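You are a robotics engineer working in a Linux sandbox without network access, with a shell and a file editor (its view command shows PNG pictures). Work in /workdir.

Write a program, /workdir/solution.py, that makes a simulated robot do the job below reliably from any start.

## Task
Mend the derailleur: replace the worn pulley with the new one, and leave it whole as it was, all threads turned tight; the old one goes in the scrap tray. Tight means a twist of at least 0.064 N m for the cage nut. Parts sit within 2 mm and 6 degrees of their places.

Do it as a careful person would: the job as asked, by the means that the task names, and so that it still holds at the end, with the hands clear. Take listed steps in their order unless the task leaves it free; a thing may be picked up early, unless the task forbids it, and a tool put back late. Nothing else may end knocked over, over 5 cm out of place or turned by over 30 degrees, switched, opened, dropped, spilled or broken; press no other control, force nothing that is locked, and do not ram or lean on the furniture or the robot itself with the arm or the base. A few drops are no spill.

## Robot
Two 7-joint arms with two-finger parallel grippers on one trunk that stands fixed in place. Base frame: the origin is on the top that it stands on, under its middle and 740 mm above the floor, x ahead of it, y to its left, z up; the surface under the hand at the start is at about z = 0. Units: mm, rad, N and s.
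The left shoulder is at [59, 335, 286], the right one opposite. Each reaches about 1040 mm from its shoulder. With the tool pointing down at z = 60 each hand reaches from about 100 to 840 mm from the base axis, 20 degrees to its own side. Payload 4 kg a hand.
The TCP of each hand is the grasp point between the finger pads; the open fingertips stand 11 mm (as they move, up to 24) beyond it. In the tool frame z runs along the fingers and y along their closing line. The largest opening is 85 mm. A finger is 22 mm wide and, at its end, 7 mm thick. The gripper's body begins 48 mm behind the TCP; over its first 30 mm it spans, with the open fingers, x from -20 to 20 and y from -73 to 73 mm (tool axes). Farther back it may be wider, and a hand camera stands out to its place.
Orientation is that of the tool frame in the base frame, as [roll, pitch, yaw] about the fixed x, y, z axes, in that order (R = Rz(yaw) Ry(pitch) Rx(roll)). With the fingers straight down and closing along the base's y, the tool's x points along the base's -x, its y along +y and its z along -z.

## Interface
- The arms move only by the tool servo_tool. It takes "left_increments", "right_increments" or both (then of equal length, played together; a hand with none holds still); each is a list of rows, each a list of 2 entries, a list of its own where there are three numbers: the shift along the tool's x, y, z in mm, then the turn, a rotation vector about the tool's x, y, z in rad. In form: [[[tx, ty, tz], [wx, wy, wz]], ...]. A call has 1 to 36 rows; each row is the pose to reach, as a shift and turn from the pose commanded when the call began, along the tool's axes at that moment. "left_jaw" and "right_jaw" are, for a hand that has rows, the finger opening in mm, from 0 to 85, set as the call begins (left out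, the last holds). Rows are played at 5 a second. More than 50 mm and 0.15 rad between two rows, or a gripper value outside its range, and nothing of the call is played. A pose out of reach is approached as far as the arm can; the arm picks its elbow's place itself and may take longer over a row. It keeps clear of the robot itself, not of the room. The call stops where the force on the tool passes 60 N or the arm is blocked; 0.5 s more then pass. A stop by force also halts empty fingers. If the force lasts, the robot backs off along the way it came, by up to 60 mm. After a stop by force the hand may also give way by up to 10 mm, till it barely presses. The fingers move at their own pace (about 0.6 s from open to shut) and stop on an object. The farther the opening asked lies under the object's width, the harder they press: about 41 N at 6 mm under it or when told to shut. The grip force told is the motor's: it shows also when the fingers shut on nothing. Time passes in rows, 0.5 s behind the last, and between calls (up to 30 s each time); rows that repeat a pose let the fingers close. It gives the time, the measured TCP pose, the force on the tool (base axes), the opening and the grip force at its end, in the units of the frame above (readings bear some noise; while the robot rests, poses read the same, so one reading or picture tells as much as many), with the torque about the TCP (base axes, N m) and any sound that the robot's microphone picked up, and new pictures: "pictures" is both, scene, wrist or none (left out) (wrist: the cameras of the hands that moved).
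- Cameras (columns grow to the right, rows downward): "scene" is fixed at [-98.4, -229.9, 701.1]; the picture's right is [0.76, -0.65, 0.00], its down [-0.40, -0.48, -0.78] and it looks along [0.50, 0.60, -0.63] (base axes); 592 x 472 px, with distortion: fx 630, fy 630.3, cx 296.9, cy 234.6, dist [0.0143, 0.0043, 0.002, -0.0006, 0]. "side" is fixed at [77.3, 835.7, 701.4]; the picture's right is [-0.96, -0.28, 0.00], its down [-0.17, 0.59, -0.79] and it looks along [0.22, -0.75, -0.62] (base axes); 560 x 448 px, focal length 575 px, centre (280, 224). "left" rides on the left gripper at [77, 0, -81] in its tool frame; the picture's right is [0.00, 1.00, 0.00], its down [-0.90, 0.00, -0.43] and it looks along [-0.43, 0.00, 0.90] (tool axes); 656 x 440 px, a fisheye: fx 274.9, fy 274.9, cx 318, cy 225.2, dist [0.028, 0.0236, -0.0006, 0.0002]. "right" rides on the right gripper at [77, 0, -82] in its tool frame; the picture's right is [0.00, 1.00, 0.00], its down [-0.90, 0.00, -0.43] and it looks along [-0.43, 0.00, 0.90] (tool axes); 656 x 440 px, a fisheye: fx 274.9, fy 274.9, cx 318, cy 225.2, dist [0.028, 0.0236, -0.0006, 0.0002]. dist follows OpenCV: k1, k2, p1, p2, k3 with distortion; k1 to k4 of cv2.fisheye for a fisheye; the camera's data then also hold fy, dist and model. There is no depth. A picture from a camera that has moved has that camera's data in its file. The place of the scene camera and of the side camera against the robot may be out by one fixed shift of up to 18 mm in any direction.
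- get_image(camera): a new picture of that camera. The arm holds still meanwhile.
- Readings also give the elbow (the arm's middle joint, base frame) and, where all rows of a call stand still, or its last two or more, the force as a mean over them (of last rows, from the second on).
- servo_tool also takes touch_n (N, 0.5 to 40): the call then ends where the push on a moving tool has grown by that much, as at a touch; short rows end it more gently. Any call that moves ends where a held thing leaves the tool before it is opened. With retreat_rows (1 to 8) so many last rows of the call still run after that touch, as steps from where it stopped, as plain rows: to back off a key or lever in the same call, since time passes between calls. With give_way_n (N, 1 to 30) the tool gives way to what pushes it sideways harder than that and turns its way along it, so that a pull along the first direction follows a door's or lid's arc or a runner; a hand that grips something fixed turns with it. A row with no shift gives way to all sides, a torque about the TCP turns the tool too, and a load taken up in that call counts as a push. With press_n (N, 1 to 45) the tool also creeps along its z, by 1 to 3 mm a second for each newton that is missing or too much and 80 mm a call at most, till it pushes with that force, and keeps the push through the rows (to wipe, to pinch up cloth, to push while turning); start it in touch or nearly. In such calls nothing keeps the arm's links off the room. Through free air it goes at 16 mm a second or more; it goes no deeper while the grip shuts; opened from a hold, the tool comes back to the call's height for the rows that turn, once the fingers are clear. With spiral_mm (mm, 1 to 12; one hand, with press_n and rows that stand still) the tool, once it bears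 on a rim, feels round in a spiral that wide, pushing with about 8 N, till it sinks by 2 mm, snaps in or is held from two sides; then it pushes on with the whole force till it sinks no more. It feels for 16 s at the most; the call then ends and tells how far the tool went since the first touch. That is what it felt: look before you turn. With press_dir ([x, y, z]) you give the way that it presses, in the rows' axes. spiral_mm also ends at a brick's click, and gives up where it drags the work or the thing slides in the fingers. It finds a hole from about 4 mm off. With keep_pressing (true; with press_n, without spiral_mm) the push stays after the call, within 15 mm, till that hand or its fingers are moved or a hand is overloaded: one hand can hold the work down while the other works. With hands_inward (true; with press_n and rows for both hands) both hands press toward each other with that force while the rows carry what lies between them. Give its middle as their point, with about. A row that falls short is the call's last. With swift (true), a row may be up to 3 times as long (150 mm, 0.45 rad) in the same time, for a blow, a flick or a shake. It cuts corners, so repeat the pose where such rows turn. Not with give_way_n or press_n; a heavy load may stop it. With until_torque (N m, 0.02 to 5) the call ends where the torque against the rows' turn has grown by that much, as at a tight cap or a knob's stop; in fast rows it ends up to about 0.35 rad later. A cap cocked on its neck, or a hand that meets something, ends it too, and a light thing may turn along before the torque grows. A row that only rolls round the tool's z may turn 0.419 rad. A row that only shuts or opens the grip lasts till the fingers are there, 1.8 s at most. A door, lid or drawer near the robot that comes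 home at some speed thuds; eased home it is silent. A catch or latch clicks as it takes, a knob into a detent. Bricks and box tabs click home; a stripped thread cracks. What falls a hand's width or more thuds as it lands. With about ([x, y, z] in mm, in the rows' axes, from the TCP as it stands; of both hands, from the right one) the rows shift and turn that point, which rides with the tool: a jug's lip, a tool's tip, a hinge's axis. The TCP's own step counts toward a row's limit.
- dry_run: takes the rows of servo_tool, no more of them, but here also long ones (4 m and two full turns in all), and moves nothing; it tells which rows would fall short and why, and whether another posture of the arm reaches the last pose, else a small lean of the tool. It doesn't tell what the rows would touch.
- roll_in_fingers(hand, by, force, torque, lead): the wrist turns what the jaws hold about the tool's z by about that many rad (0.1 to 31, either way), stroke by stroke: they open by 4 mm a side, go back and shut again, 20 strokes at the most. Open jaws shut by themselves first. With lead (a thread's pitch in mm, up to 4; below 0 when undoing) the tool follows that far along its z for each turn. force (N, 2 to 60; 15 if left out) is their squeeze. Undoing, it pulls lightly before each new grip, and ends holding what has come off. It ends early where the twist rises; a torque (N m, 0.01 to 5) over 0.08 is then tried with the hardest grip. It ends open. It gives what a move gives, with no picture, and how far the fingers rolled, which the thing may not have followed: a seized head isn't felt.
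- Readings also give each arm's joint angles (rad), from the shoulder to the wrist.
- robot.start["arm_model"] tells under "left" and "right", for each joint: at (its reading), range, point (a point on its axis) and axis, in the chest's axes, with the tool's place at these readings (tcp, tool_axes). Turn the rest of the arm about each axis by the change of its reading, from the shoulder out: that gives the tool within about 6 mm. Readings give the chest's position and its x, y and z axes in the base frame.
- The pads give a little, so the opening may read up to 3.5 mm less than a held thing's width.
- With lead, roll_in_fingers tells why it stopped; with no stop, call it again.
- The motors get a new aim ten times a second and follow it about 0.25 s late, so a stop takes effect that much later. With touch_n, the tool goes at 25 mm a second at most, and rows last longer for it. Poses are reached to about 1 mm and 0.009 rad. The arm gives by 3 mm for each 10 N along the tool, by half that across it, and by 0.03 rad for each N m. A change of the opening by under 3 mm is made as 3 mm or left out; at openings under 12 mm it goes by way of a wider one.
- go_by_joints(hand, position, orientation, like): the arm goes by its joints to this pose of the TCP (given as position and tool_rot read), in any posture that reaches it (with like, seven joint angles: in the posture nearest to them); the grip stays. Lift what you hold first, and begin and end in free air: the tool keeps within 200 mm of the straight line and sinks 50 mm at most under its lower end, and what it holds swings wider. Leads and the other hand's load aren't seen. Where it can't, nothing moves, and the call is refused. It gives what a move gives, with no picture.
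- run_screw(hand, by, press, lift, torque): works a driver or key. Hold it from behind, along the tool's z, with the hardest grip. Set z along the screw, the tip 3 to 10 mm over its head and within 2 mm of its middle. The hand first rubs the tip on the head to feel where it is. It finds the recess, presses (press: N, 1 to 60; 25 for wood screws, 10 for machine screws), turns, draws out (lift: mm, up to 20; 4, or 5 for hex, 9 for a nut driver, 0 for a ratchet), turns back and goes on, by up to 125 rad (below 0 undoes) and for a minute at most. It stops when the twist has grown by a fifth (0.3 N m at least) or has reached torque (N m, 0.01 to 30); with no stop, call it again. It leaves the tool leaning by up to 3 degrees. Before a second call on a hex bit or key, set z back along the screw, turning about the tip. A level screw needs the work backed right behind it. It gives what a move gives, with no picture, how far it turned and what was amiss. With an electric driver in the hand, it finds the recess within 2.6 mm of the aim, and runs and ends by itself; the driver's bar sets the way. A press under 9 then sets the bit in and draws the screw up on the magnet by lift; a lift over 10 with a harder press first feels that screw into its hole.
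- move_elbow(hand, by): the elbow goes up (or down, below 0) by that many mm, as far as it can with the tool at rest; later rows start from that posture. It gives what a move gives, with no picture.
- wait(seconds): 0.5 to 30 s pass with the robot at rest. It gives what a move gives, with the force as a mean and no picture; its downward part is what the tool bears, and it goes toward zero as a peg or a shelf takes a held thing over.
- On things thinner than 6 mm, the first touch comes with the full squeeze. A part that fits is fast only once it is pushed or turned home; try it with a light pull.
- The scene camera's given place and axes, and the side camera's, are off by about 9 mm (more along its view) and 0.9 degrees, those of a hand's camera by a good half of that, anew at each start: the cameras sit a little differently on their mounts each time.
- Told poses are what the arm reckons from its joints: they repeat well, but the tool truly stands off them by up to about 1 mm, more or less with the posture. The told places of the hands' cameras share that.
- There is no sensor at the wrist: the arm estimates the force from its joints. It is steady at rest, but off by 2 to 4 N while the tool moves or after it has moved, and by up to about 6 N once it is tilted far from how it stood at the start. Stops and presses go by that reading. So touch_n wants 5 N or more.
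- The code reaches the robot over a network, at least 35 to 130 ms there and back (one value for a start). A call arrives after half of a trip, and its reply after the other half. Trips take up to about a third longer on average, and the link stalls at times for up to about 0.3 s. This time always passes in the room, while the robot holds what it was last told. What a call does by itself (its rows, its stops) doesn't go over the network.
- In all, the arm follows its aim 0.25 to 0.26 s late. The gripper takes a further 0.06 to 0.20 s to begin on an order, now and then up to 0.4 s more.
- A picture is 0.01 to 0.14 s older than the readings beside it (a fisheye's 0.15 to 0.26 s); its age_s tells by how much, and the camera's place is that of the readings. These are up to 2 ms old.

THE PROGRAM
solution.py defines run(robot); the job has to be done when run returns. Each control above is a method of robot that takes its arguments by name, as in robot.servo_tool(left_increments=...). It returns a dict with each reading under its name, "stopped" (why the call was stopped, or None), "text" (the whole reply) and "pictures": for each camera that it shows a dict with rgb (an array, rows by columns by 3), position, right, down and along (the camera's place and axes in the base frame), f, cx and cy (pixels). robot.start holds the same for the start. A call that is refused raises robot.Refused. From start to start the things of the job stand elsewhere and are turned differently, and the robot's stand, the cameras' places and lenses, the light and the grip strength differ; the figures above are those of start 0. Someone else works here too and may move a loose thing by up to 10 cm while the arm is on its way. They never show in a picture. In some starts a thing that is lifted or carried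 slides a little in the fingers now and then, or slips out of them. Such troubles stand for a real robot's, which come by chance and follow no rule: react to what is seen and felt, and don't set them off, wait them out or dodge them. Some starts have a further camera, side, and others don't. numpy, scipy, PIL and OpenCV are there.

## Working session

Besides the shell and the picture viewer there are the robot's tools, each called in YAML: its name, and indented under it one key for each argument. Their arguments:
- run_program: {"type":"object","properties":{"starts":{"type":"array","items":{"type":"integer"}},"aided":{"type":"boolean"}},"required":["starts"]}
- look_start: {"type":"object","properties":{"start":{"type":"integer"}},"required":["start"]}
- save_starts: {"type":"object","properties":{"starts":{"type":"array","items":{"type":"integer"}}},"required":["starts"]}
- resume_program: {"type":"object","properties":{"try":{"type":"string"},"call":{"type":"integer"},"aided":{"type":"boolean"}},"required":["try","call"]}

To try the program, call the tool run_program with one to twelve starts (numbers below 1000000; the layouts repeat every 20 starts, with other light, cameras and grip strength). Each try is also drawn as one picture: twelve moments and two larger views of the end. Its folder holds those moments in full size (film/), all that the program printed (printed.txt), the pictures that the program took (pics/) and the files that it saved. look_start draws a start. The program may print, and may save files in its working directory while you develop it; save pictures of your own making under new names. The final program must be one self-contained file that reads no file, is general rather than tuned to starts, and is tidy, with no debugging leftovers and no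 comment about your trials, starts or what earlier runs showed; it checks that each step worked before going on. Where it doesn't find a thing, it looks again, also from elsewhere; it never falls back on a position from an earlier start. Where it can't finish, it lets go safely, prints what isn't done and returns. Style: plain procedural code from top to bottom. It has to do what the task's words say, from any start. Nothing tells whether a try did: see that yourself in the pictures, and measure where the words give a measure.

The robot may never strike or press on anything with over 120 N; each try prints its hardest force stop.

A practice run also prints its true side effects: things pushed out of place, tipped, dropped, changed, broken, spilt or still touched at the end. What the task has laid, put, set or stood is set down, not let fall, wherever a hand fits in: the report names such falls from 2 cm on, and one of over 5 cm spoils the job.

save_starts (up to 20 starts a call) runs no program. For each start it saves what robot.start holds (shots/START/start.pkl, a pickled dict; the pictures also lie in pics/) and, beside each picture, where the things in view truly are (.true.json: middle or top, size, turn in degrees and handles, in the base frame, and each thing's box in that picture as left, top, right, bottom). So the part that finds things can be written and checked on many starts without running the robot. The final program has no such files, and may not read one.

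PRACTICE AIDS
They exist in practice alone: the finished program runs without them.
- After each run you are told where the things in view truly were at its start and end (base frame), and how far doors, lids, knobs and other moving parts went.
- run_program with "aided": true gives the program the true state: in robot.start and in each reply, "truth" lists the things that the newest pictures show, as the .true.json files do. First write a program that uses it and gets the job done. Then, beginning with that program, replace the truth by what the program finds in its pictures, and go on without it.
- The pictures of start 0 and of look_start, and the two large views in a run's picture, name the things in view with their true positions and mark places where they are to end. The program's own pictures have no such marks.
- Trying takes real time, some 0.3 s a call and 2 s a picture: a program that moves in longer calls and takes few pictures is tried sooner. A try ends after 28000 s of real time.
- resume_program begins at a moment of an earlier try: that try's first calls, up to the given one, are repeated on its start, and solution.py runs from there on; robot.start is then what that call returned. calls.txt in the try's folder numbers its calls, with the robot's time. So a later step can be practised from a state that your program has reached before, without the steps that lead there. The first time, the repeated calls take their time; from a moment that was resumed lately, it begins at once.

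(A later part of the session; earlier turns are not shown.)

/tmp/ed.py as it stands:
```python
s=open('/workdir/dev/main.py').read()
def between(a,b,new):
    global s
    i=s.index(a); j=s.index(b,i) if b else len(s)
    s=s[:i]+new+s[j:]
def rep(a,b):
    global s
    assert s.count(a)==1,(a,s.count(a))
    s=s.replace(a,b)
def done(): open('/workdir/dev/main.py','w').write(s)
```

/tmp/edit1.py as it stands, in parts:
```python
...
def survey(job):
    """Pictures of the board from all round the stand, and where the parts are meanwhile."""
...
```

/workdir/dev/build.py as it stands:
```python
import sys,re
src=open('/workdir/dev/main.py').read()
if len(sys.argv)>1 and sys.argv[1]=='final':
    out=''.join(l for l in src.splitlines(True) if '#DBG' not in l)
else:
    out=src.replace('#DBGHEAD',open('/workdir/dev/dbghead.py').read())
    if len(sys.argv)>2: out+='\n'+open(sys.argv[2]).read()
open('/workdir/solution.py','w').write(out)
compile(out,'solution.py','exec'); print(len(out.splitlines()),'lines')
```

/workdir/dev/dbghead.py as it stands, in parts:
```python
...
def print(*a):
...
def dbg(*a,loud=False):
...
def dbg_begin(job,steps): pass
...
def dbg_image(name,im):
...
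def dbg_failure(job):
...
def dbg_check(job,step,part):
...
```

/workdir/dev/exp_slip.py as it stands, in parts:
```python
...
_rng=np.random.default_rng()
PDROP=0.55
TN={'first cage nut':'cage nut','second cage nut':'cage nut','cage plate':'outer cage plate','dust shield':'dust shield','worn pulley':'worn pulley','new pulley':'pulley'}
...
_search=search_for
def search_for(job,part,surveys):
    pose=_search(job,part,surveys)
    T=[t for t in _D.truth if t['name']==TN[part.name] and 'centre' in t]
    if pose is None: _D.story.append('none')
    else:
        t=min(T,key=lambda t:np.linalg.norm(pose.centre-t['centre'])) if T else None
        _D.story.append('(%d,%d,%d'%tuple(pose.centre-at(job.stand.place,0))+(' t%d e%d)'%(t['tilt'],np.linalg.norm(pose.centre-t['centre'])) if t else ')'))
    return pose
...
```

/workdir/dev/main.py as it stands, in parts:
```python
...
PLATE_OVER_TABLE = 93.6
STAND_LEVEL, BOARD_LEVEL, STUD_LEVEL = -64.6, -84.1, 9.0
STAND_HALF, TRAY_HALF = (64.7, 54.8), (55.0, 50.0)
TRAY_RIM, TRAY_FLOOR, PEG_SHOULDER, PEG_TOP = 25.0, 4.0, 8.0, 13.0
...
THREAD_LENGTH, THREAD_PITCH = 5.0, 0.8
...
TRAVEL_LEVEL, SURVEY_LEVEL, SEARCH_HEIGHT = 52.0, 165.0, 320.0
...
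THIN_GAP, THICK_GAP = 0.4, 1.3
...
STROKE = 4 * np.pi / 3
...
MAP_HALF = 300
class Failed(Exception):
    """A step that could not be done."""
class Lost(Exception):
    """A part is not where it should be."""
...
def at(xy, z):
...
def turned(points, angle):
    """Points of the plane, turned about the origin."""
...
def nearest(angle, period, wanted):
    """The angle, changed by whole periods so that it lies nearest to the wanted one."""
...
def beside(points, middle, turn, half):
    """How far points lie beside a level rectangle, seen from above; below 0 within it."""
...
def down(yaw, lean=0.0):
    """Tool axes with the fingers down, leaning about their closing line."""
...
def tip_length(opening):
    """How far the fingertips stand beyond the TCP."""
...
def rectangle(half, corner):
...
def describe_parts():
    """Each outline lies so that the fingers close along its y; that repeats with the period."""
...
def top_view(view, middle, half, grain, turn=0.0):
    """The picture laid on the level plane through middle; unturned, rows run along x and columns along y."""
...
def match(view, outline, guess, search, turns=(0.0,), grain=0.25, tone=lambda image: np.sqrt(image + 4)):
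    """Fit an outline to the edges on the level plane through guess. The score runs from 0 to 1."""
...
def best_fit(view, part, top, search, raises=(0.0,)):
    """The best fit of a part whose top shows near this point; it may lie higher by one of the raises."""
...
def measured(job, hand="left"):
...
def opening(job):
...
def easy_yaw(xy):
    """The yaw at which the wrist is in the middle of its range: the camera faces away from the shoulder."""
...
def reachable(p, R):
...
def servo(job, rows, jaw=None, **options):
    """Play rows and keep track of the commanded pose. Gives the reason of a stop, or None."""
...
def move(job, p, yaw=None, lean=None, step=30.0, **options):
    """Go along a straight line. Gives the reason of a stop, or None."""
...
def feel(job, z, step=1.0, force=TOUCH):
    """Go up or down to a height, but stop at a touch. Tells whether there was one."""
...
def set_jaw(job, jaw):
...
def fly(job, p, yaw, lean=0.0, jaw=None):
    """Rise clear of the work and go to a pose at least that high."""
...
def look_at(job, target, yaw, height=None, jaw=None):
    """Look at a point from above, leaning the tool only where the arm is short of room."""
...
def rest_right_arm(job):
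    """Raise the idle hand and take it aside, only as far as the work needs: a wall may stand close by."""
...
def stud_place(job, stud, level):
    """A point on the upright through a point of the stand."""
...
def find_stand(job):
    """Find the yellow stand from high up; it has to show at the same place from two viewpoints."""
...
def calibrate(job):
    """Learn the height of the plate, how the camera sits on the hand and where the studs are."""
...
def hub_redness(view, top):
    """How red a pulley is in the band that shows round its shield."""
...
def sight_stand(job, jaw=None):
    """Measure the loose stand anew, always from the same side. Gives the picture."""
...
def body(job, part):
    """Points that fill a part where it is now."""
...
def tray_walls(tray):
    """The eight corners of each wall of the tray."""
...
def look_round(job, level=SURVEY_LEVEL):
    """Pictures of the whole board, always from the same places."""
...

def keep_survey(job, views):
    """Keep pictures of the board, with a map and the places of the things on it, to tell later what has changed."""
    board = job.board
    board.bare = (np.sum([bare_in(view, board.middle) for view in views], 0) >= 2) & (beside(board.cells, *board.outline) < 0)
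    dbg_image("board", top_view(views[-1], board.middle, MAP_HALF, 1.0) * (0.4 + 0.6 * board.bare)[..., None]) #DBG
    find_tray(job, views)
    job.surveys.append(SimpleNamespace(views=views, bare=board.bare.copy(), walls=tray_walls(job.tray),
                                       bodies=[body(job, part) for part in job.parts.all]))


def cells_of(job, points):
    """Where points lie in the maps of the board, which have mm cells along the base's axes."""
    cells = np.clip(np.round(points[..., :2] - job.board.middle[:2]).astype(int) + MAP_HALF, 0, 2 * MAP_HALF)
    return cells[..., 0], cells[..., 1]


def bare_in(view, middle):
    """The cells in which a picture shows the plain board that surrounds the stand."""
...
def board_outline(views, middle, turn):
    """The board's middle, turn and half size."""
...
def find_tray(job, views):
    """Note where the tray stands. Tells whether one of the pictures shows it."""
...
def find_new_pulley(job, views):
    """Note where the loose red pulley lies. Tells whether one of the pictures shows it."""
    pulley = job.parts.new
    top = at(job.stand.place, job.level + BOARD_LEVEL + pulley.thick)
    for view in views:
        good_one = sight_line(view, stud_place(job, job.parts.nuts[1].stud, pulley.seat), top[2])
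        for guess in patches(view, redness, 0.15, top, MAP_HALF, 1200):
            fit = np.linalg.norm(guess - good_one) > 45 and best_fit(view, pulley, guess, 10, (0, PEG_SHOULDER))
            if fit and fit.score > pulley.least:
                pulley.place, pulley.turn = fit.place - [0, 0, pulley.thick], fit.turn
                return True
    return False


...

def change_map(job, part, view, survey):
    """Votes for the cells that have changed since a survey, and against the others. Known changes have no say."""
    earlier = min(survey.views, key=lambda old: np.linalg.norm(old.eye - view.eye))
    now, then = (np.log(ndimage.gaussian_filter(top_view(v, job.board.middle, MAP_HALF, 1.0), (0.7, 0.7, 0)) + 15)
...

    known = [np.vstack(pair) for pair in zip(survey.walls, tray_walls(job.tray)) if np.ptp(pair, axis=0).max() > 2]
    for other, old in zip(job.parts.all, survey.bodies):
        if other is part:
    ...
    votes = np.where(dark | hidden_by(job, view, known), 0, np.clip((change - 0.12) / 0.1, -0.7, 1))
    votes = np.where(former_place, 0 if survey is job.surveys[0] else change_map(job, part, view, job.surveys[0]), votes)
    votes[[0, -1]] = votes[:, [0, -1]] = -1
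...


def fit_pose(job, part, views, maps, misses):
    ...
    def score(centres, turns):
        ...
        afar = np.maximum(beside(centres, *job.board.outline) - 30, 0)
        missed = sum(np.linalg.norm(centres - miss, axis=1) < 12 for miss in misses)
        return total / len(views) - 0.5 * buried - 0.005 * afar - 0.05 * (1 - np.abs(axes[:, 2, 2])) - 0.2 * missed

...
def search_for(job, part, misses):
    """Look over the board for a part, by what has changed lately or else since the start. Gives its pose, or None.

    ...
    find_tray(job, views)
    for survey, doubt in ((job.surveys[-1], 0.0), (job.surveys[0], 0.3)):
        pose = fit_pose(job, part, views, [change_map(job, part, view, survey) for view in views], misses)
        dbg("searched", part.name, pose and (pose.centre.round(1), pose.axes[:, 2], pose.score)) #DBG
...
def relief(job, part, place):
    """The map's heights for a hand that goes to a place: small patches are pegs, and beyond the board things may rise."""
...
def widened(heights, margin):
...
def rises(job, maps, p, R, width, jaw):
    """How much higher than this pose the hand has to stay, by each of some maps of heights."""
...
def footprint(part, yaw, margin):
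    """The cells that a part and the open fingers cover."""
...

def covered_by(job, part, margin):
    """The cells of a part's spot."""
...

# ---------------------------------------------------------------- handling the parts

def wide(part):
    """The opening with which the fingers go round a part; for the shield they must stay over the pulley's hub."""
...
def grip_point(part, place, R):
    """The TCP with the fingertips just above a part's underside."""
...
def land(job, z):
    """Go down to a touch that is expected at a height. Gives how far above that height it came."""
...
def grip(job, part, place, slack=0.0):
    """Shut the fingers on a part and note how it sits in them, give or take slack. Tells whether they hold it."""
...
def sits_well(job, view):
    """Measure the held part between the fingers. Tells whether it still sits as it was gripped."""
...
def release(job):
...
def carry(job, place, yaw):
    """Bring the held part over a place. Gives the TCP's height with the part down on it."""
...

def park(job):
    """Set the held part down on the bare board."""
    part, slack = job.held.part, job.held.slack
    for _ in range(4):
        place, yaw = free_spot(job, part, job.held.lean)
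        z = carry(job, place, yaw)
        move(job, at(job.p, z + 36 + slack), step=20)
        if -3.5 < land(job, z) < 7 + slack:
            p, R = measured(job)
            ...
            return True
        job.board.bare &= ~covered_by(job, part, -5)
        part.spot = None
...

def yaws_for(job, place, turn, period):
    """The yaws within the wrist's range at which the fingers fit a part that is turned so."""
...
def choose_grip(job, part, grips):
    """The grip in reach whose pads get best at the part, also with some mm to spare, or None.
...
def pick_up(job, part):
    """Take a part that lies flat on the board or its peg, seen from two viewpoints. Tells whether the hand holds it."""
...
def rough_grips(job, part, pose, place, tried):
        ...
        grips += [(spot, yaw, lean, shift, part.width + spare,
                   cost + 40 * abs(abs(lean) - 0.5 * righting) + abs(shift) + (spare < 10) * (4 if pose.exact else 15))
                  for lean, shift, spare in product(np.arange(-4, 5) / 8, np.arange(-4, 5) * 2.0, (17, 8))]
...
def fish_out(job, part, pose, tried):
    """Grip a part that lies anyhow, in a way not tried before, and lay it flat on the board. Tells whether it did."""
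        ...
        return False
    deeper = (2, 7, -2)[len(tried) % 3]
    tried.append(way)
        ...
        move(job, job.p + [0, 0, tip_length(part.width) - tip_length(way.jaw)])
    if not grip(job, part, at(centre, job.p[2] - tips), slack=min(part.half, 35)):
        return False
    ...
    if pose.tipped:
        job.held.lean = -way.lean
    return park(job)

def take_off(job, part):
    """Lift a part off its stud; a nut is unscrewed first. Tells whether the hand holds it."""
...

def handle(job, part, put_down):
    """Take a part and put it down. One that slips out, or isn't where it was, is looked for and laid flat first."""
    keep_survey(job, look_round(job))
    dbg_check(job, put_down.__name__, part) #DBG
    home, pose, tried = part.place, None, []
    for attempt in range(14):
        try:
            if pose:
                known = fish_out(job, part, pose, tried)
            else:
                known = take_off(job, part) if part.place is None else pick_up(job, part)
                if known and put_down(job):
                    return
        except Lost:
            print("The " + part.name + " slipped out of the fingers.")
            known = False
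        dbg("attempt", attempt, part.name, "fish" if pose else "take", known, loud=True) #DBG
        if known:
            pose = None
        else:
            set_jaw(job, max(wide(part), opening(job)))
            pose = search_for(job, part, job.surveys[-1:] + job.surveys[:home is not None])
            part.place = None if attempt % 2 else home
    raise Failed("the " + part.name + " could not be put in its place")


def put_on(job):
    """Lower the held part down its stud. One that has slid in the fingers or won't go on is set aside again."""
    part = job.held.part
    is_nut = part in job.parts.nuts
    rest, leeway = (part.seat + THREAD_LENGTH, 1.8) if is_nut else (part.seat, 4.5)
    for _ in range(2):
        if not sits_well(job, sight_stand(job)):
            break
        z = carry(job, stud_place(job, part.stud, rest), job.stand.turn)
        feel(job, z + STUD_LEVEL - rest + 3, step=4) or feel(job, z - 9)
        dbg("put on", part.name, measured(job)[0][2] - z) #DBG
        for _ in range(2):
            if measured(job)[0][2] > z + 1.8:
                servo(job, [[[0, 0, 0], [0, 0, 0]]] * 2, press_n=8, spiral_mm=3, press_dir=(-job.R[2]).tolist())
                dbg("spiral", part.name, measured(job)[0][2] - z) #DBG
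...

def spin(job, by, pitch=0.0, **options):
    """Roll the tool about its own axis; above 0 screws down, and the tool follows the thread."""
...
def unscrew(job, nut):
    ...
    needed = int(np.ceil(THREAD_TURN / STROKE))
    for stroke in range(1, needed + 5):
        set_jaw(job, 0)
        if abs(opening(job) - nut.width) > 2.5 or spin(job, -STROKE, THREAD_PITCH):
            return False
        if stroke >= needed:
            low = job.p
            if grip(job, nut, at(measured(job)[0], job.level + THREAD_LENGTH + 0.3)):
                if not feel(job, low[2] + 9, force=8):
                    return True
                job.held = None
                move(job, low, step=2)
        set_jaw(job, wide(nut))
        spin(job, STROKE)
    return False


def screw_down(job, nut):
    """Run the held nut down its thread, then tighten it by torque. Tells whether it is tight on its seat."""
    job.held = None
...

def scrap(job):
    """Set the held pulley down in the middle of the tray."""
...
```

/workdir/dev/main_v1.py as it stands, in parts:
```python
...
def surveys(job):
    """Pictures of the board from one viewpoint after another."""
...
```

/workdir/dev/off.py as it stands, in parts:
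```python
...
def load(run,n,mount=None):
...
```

```bash
cd /workdir; cat > /tmp/e3.py <<'E'
exec(open('/tmp/ed.py').read())
between('def keep_survey(','def cells_of(','''def survey(job):
    """Keep pictures of the board, with a map and the places of the things on it, to tell later what has changed."""
    board, views = job.board, look_round(job)
    bare = (np.sum([bare_in(view, board.middle) for view in views], 0) >= 2) & (beside(board.cells, *board.outline) < 0)
    dbg_image("board", top_view(views[-1], board.middle, MAP_HALF, 1.0) * (0.4 + 0.6 * bare)[..., None]) #DBG
    find_tray(job, views)
    if job.parts.new.place is not None:
        find_new_pulley(job, views)
    board.bare = bare.copy()
    job.surveys.append(SimpleNamespace(views=views, bare=bare, walls=tray_walls(job.tray),
                                       bodies=[body(job, part) for part in job.parts.all]))


''')
rep('''def change_map(job, part, view, survey):
    """Votes for the cells that have changed since a survey, and against the others. Known changes have no say."""
    earlier = min(survey.views, key''','''def change_map(job, part, view, past):
    """Votes for the cells that have changed since a survey, and against the others. Known changes have no say."""
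    earlier = min(past.views, key''')
rep('zip(survey.walls,','zip(past.walls,'); rep('survey.bodies):','past.bodies):'); rep('0 if survey is job','0 if past is job')
rep('for survey, doubt in','for past, doubt in'); rep('view, survey) for view','view, past) for view')
rep('axis=1) < 12 for miss','axis=1) < 1.5 * part.half + 5 for miss')
rep('''    top = at(job.stand.place, job.level + BOARD_LEVEL + pulley.thick)
''','''    top = job.board.middle + [0, 0, pulley.thick]
''')
between('def covered_by(','# ---------------------------------------------------------------- handling','''def covered_by(job, part, place, yaw, margin):
    """The same cells in the map of the board."""
    marked = np.zeros(job.board.bare.shape, np.uint8)
    marked[cells_of(job, place)] = 1
    return cv2.dilate(marked, footprint(part, yaw, margin)) > 0


def bare_spots(job, part, margin):
    """The places and yaws at which a part fits on the bare board, those farthest from its edges first."""
    bare, (middle, turn, half), spots = job.board.bare.copy(), job.board.outline, []
    for other in job.parts.all:
        if other is not part and other.spot:
            bare &= ~covered_by(job, other, *other.spot, 0)
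    for aside in np.arange(-5, 3) * np.pi / 4:
        room = cv2.erode(bare.astype(np.uint8), footprint(part, job.stand.turn + aside, margin), borderValue=0)
        for xy in job.board.cells[::4, ::4][room[::4, ::4] > 0]:
            yaw = nearest(job.stand.turn + aside, 2 * np.pi, easy_yaw(xy))
            if abs(yaw - easy_yaw(xy)) < 2.4:
                spots.append((np.linalg.norm(turned(xy - middle[:2], -turn) / half) + 0.06 * abs(aside), xy, yaw))
    return [(at(xy, middle[2]), yaw) for _, xy, yaw in sorted(spots, key=lambda spot: spot[0])]


def free_spot(job, part, lean, all_round=False):
    """Reserve a bare spot at which the hand has room, both leaning and upright, and if need be turned any way."""
    def has_room(place, R):
        p = grip_point(part, place + [0, 0, 11 * abs(R[2, 0])], R)
        return reachable(p, R) and not rises(job, maps, p, R, part.width, wide(part))[0]

    heights = relief(job, part, job.board.middle)
    for margin in (8, 5, 2):
        maps, quarters = [widened(heights, margin + 3)], range(4 if all_round and margin > 2 else 1)
        for place, yaw in bare_spots(job, part, margin):
            if has_room(place, down(yaw, lean)) and all(has_room(place, down(yaw + k * np.pi / 2)) for k in quarters):
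                part.spot = place, yaw
                return part.spot
    raise Failed("there is no free spot for the " + part.name)


''')
rep('''def park(job):
    """Set the held part down on the bare board."""''','''def park(job, all_round=False):
    """Set the held part down on the bare board."""''')
rep('free_spot(job, part, job.held.lean)','free_spot(job, part, job.held.lean, all_round)')
rep('if -3.5 < land(job, z) < 7 + slack:','if -7 < land(job, z) < 7 + slack:')
rep('covered_by(job, part, -5)','covered_by(job, part, place, yaw, -5)')
rep('''(spare < 10) * (4 if pose.exact else 15))''','''(spare < 10) * (-2 if pose.exact else 15))''')
between('    deeper = (2, 7, -2)[len(tried) % 3]','    if not grip(job, part, at(centre, job.p[2] - tips)','''    deeper = 12 if place[2] < floor + 3 else (2, 7, -2)[len(tried) % 3]
    tried.append(way)
    fly(job, way.p, way.yaw, way.lean, way.jaw)
    if feel(job, way.p[2] + 6, step=4) or feel(job, way.p[2] - deeper):
        move(job, job.p + [0, 0, tip_length(part.width) - tip_length(way.jaw) + part.gap - 2 * THIN_GAP])
    tips = tip_length(part.width) * np.cos(way.lean) + 11 * abs(np.sin(way.lean))
''')
rep('''        job.held.lean = -way.lean
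    return park(job)''','''        job.held.lean = -way.lean
    return park(job, all_round=part in job.parts.nuts and (pose.tipped or not pose.exact))''')
between('def handle(','def spin(','''def handle(job, part, put_down):
    """Take a part and put it down. One that slips out, or isn't where it was, is looked for and laid flat first."""
    dbg_check(job, put_down.__name__, part) #DBG
    home, pose, tried, misses = part.place, None, [], []
    if home is not None:
        job.board.bare |= covered_by(job, part, home, part.turn, 8) & job.surveys[0].bare
    for attempt in range(14):
        try:
            if pose:
                misses.append(pose.centre)
                known = fish_out(job, part, pose, tried)
            else:
                known = take_off(job, part) if part.place is None else pick_up(job, part)
                if known and put_down(job):
                    return
        except Lost as mishap:
            print(f"The {part.name} {mishap}.")
            known = False
        dbg("attempt", attempt, part.name, "fish" if pose else "take", known, loud=True) #DBG
        if known:
            pose, tried, misses = None, [], []
            continue
        set_jaw(job, max(wide(part), opening(job)))
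        pose = search_for(job, part, misses)
        if not pose:
            part.place, misses = None if attempt % 2 else home, []
    raise Failed("the " + part.name + " could not be put in its place")


def score_on_stud(job, view, part):
    """How well a part's outline shows at its seat."""
    return best_fit(view, part, stud_place(job, part.stud, part.seat + part.thick), 2.5).score


def put_on(job):
    """Lower the held part down its stud. One that has slid in the fingers or won't go on is set aside again."""
    part = job.held.part
    is_nut = part in job.parts.nuts
    rest, leeway = (part.seat + THREAD_LENGTH, 1.8) if is_nut else (part.seat, 4.5)
    for _ in range(2):
        before = sight_stand(job)
        if not sits_well(job, before):
            break
        score_without = score_on_stud(job, before, part)
        z = carry(job, stud_place(job, part.stud, rest), job.stand.turn)
        feel(job, z + STUD_LEVEL - rest + 3, step=4) or feel(job, z - 9)
        dbg("put on", part.name, measured(job)[0][2] - z) #DBG
        for _ in range(2):
            if measured(job)[0][2] > z + 1.8:
                servo(job, [[[0, 0, 0], [0, 0, 0]]] * 2, press_n=8, spiral_mm=3, press_dir=(-job.R[2]).tolist())
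                dbg("spiral", part.name, measured(job)[0][2] - z) #DBG
        if abs(measured(job)[0][2] - z) < leeway:
            part.place = part.spot = None
            if not is_nut:
                release(job)
            elif not screw_down(job, part):
                return False
            score = score_on_stud(job, sight_stand(job, jaw=85), part)
            dbg("on stud", part.name, score_without, score) #DBG
            if score < min(score_without + 0.08, 1.3 * part.least):
                raise Lost("is not seen on its stud")
            return True
        feel(job, z + STUD_LEVEL - rest + 3, step=2, force=10)
    park(job)
    return False


''')
between('    for stroke in range(1, needed + 5):','def screw_down(','''    for stroke in range(1, needed + 5):
        if not grip(job, nut, at(measured(job)[0], job.level + THREAD_LENGTH)):
            return False
        stopped = spin(job, -STROKE, THREAD_PITCH)
        if stroke >= needed and not stopped:
            low = job.p
            if not feel(job, low[2] + 9, force=8):
                return True
            move(job, low, step=2)
        job.held = None
        set_jaw(job, wide(nut))
        if stopped:
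            return False
        spin(job, STROKE)
    return False


''')
between('def scrap(',None,'''def sight_tray(job):
    """Measure the loose tray anew. Gives the picture."""
    for _ in range(4):
        view = look_at(job, job.tray.place, job.stand.turn, job.level + TRAVEL_LEVEL + 30, None if job.held else 85)
        tray = view and match(view, rectangle(TRAY_HALF, 12), job.tray.place, 12,
                              job.tray.turn + np.arange(-0.15, 0.16, 0.03), 1.0)
        if tray and tray.score > 0.7:
            job.tray = tray
            return view
        find_tray(job, look_round(job))
    raise Failed("the scrap tray was not found")


def tray_floor(job):
    return at(job.tray.place, job.board.middle[2] + TRAY_FLOOR)


def is_scrapped(job):
    """Tells whether the worn pulley shows in the tray."""
    view, worn = sight_tray(job), job.parts.worn
    return best_fit(view, worn, tray_floor(job) + [0, 0, worn.thick], 28).score > 0.85 * worn.least


def scrap(job):
    """Set the held pulley down in the middle of the tray."""
    part = job.held.part
    for _ in range(4):
        sight_tray(job)
        place = tray_floor(job)
        way = choose_grip(job, part, [(place, yaw, job.held.lean, 0, wide(part), abs(yaw - job.stand.turn))
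                                      for yaw in yaws_for(job, place, job.tray.turn, np.pi / 2)])
        if not way:
            break
        z = carry(job, place, way.yaw)
        move(job, at(job.p, z + 45), step=20)
        if -7 < land(job, z) < 7:
            dbg("scrap", measured(job)[0][2] - z) #DBG
            part.place, part.spot = place, None
            release(job)
            if not is_scrapped(job):
                raise Lost("is not seen in the tray")
            return True
    raise Failed("the worn pulley could not be laid in the tray")


# ---------------------------------------------------------------- the job

def find_the_work(job):
    """Find the derailleur, its board, the tray and the new pulley, and keep a spot free for the largest part."""
    find_stand(job)
    rest_right_arm(job)
    calibrate(job)
    middle = at(job.stand.place, job.level + BOARD_LEVEL)
    cells = np.moveaxis(np.indices((2 * MAP_HALF + 1,) * 2), 0, -1) - MAP_HALF + middle[:2]
    job.board = SimpleNamespace(middle=middle, turn=job.stand.turn, cells=cells, outline=None, bare=None)
    for level in (SURVEY_LEVEL, SURVEY_LEVEL - 50, SURVEY_LEVEL + 60):
        views = look_round(job, level)
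        if find_tray(job, views) and find_new_pulley(job, views):
            job.board.outline = board_outline(views, middle, job.stand.turn)
            survey(job)
            free_spot(job, job.parts.plate, 0.0)
            return
    raise Failed("the scrap tray or the new pulley was not found")


def inspect(job):
    """A last look: the worn pulley is in the tray, both nuts are on, and the pulley that was changed is red."""
    if not is_scrapped(job):
        handle(job, job.parts.worn, scrap)
    view, pulley = sight_stand(job, jaw=85), job.parts.new
    for nut in job.parts.nuts:
        if score_on_stud(job, view, nut) < 0.8 * nut.least:
            raise Failed("the " + nut.name + " is not seen on its stud")
    dbg("redness", hub_redness(view, stud_place(job, pulley.stud, pulley.seat + pulley.thick))) #DBG
    if hub_redness(view, stud_place(job, pulley.stud, pulley.seat + pulley.thick)) < 0.06:
        raise Failed("the new pulley is not seen on its stud")


def let_go(job):
    """Set down what is held, and take the hand up and away."""
    mishaps = Failed, Lost, job.robot.Refused
    with suppress(*mishaps):
        if job.held:
            park(job)
    with suppress(*mishaps):
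        if job.held:
            feel(job, job.level - PLATE_OVER_TABLE, step=4)
    job.held = None
    with suppress(*mishaps):
        set_jaw(job, opening(job) + 9)
        move(job, at(job.p, max(job.p[2], job.level + SURVEY_LEVEL)), step=20)


def run(robot):
    parts = describe_parts()
    job = SimpleNamespace(robot=robot, reading=robot.start, parts=parts, mount=np.zeros(6), level=PLATE_OVER_TABLE,
                          stand=None, tray=None, board=None, surveys=[], held=None)
    job.p, job.R = measured(job)
    steps = ([("take off", part, park) for part in (*parts.nuts, parts.plate, parts.shield)]
             + [("scrap", parts.worn, scrap)]
             + [("fit", part, put_on) for part in (parts.new, parts.shield, parts.plate, *parts.nuts)])
    dbg_begin(job, steps) #DBG
    try:
        find_the_work(job)
        while steps:
            handle(job, *steps[0][1:])
            steps.pop(0)
            survey(job)
        inspect(job)
        print("The derailleur is mended.")
    except Exception as reason:
        print("Not finished:", repr(reason))
        print("Not done:", ", ".join(verb + " the " + part.name for verb, part, _ in steps) or "the last check")
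        dbg_failure(job) #DBG
    let_go(job)
''')
s=s.replace('yaws_for(job, ','yaws_for(')
done()
E
python3 /tmp/e3.py; python3 dev/build.py final; python3 dev/names.py; cat dev/names.py | head -20
```

```text
1302 lines
unused local rectangle x
unused local rectangle y
unused local blueness g
unused local misfit tops
unused local tray_walls corners
unused local search_for past
unused local obstacles side
unused local obstacles x
unused local obstacles y
unused local rises cells
unused globals ['run']
long lines []
import ast,builtins,sys,symtable
src=open(sys.argv[1] if len(sys.argv)>1 else '/workdir/solution.py').read()
top=symtable.symtable(src,'s','exec')
defined={s.get_name() for s in top.get_symbols() if s.is_assigned() or s.is_imported() or s.is_namespace()}|set(dir(builtins))
used=set()
def walk(t):
    for s in t.get_symbols():
        if s.is_referenced() and (s.is_global() or t is top):
            used.add(s.get_name())
            if s.get_name() not in defined: print('UNDEFINED',t.get_name(),s.get_name())
        if t is not top and s.is_local() and s.is_assigned() and not s.is_referenced() and not s.is_parameter() and s.get_name()!='_' and not t.get_children(): print('unused local',t.get_name(),s.get_name())
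    for c in t.get_children(): walk(c)
walk(top)
print('unused globals',[n for n in defined-used-set(dir(builtins))])
print('long lines',[i+1 for i,l in enumerate(src.split('\n')) if len(l)>125][:20])
```

```bash
cd /workdir; python3 - <<'E'
exec(open('/tmp/ed.py').read())
rep("            pose, tried, misses = None, [], []\n","            home, pose, tried, misses = part.place, None, [], []\n")
done()
E
cat > /tmp/g.py <<'E'
exec(open('/workdir/dev/off.py').read())
import time
for run in ('019_start60','019_start63','019_start71','019_start65','019_start73','019_start69','019_start70'):
    job=SimpleNamespace(**pickle.load(open(f'/workdir/runs/{run}/ck_park_first_cage_nut.pkl','rb')))
    job.surveys=[SimpleNamespace(bare=job.board.bare)]; job.parts.plate.spot=None
    out=[]; t=time.time()
    for part in (job.parts.plate,*job.parts.nuts,job.parts.shield):
        p,y=free_spot(job,part,0.0); out.append('%s %s %.1f'%(part.name[:6],(p-job.board.middle)[:2],y))
    for part,lean,ar in ((job.parts.nuts[0],0,True),(job.parts.nuts[0],0.5,True),(job.parts.nuts[0],-0.5,True),(job.parts.new,0.35,False),(job.parts.worn,0,False)):
        old=part.spot; p,y=free_spot(job,part,lean,ar); out.append('%s%.1f %s %.1f'%(part.name[:3],lean,(p-job.board.middle)[:2],y)); part.spot=old
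    print(job.stand.place[:2].round(0),' | '.join(out),'%.1fs'%(time.time()-t))
run='019_start71'
job=SimpleNamespace(**pickle.load(open(f'/workdir/runs/{run}/ck_park_first_cage_nut.pkl','rb')))
V=lambda a:[load(run,n)[0] for n in range(a,a+5)]
job.board.turn=job.stand.turn
look_round=lambda job:V(8); survey(job)
j2=SimpleNamespace(**pickle.load(open(f'/workdir/runs/{run}/ck_put_on_first_cage_nut.pkl','rb'))); job.parts=j2.parts
look_round=lambda job:V(93); survey(job)
for a in (101,114,120,133,139):
    look_round=lambda job:V(a); t=time.time(); pose=search_for(job,job.parts.nuts[0],[]); print(a,pose and (pose.centre,pose.score),time.time()-t,[t['centre'] for t in load(run,a+4)[1]['truth'] if t['name']=='cage nut'])
E
python3 /tmp/g.py
```

```text
[315. 301.] cage p [100. -84.] -1.6 | first  [-20. 140.] -0.8 | second [ 48. 104.] -2.4 | dust s [84. -8.] -3.1 | fir0.0 [-28. 152.] -1.6 | fir0.5 [-28. 152.] -3.1 | fir-0.5 [-28. 152.] -0.8 | new0.3 [-100. -184.] -4.7 | wor0.0 [92. 60.] -3.1 4.4s
[315. 351.] cage p [100. -84.] -1.6 | first  [44. 96.] -1.6 | second [-28. 152.] -1.6 | dust s [80. -8.] -3.1 | fir0.0 [80. 88.] -1.6 | fir0.5 [80. 88.] -1.6 | fir-0.5 [80. 88.] -4.7 | new0.3 [ 32. 144.] -3.1 | wor0.0 [92. 60.] -3.1 4.7s
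[315. 400.] cage p [-28. 152.] -1.6 | first  [44. 96.] -1.6 | second [80.  0.] -3.1 | dust s [ 80. -52.] -3.1 | fir0.0 [76. 92.] -1.6 | fir0.5 [76. 92.] -1.6 | fir-0.5 [-88. 148.] -0.8 | new0.3 [-92. 144.] -3.1 | wor0.0 [92. 60.] -3.1 4.6s
[365.  51.] cage p [ 88. -88.] -1.6 | first  [-84.   4.] -6.3 | second [44. 96.] -1.6 | dust s [-80.  56.] -6.3 | fir0.0 [-28. 152.] -2.4 | fir0.5 [92. 84.] -1.6 | fir-0.5 [-28. 152.] -2.4 | new0.3 [-28. 148.] -3.1 | wor0.0 [92.  0.] -3.1 4.5s
[366. 250.] cage p [-28. 152.] -1.6 | first  [44. 96.] -1.6 | second [80.  0.] -3.1 | dust s [-76. -80.] -5.5 | fir0.0 [72. 96.] -1.6 | fir0.5 [72. 96.] -1.6 | fir-0.5 [72. 96.] -4.7 | new0.3 [ 32. 144.] -3.1 | wor0.0 [ 92. -60.] -3.1 4.7s
[365. 300.] cage p [-28. 148.] -1.6 | first  [36. 92.] -1.6 | second [ 20. 152.] -1.6 | dust s [80.  0.] -3.1 | fir0.0 [72. 96.] -1.6 | fir0.5 [72. 96.] -1.6 | fir-0.5 [72. 96.] -4.7 | new0.3 [ -80. -180.] -3.1 | wor0.0 [ 88. -76.] -3.1 4.7s
[365. 401.] cage p [-28. 152.] -1.6 | first  [-80.  76.] -0.8 | second [ 44. 100.] -1.6 | dust s [80. -8.] -3.1 | fir0.0 [-88.  84.] -1.6 | fir0.5 [-88.  84.] -1.6 | fir-0.5 [-88.  84.] -4.7 | new0.3 [-96. 152.] -3.1 | wor0.0 [ 88. -76.] -3.1 4.1s
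101 (array([341.93, 373.63,  63.87]), np.float64(0.7441051223934123)) 3.1900882720947266 [[341.0, 374.0, 61.0], [405.0, 485.0, 14.0]]
114 (array([360.9 , 489.91,  15.28]), np.float64(0.8376369033368186)) 3.279550790786743 [[359.0, 489.0, 15.0], [405.0, 485.0, 14.0]]
120 (array([360.44, 490.29,  15.98]), np.float64(0.8272343770630404)) 3.478739023208618 [[359.0, 489.0, 15.0], [405.0, 485.0, 14.0]]
133 (array([361.03, 496.36,  15.59]), np.float64(0.8038403850924895)) 3.358485221862793 [[359.0, 496.0, 15.0], [405.0, 485.0, 14.0]]
139 (array([360.72, 496.84,  15.78]), np.float64(0.814145959559706)) 3.3552355766296387 [[359.0, 496.0, 15.0], [405.0, 485.0, 14.0]]
```

```bash
cd /workdir; python3 - <<'E'
s=open('dev/exp_slip.py').read()
s=s.replace('def search_for(job,part,surveys):\n    pose=_search(job,part,surveys)','def search_for(job,part,misses):\n    pose=_search(job,part,misses)')
open('dev/exp_slip.py','w').write(s)
open('dev/exp_plain.py','w').write(s.replace('PDROP=0.55','PDROP=0'))
E
python3 dev/build.py dbg dev/exp_plain.py; df -h /workdir | tail -1; du -sh runs
```

```text
1415 lines
/dev/vda        252G  4.7G   77G   6% /
3.2G	runs
```

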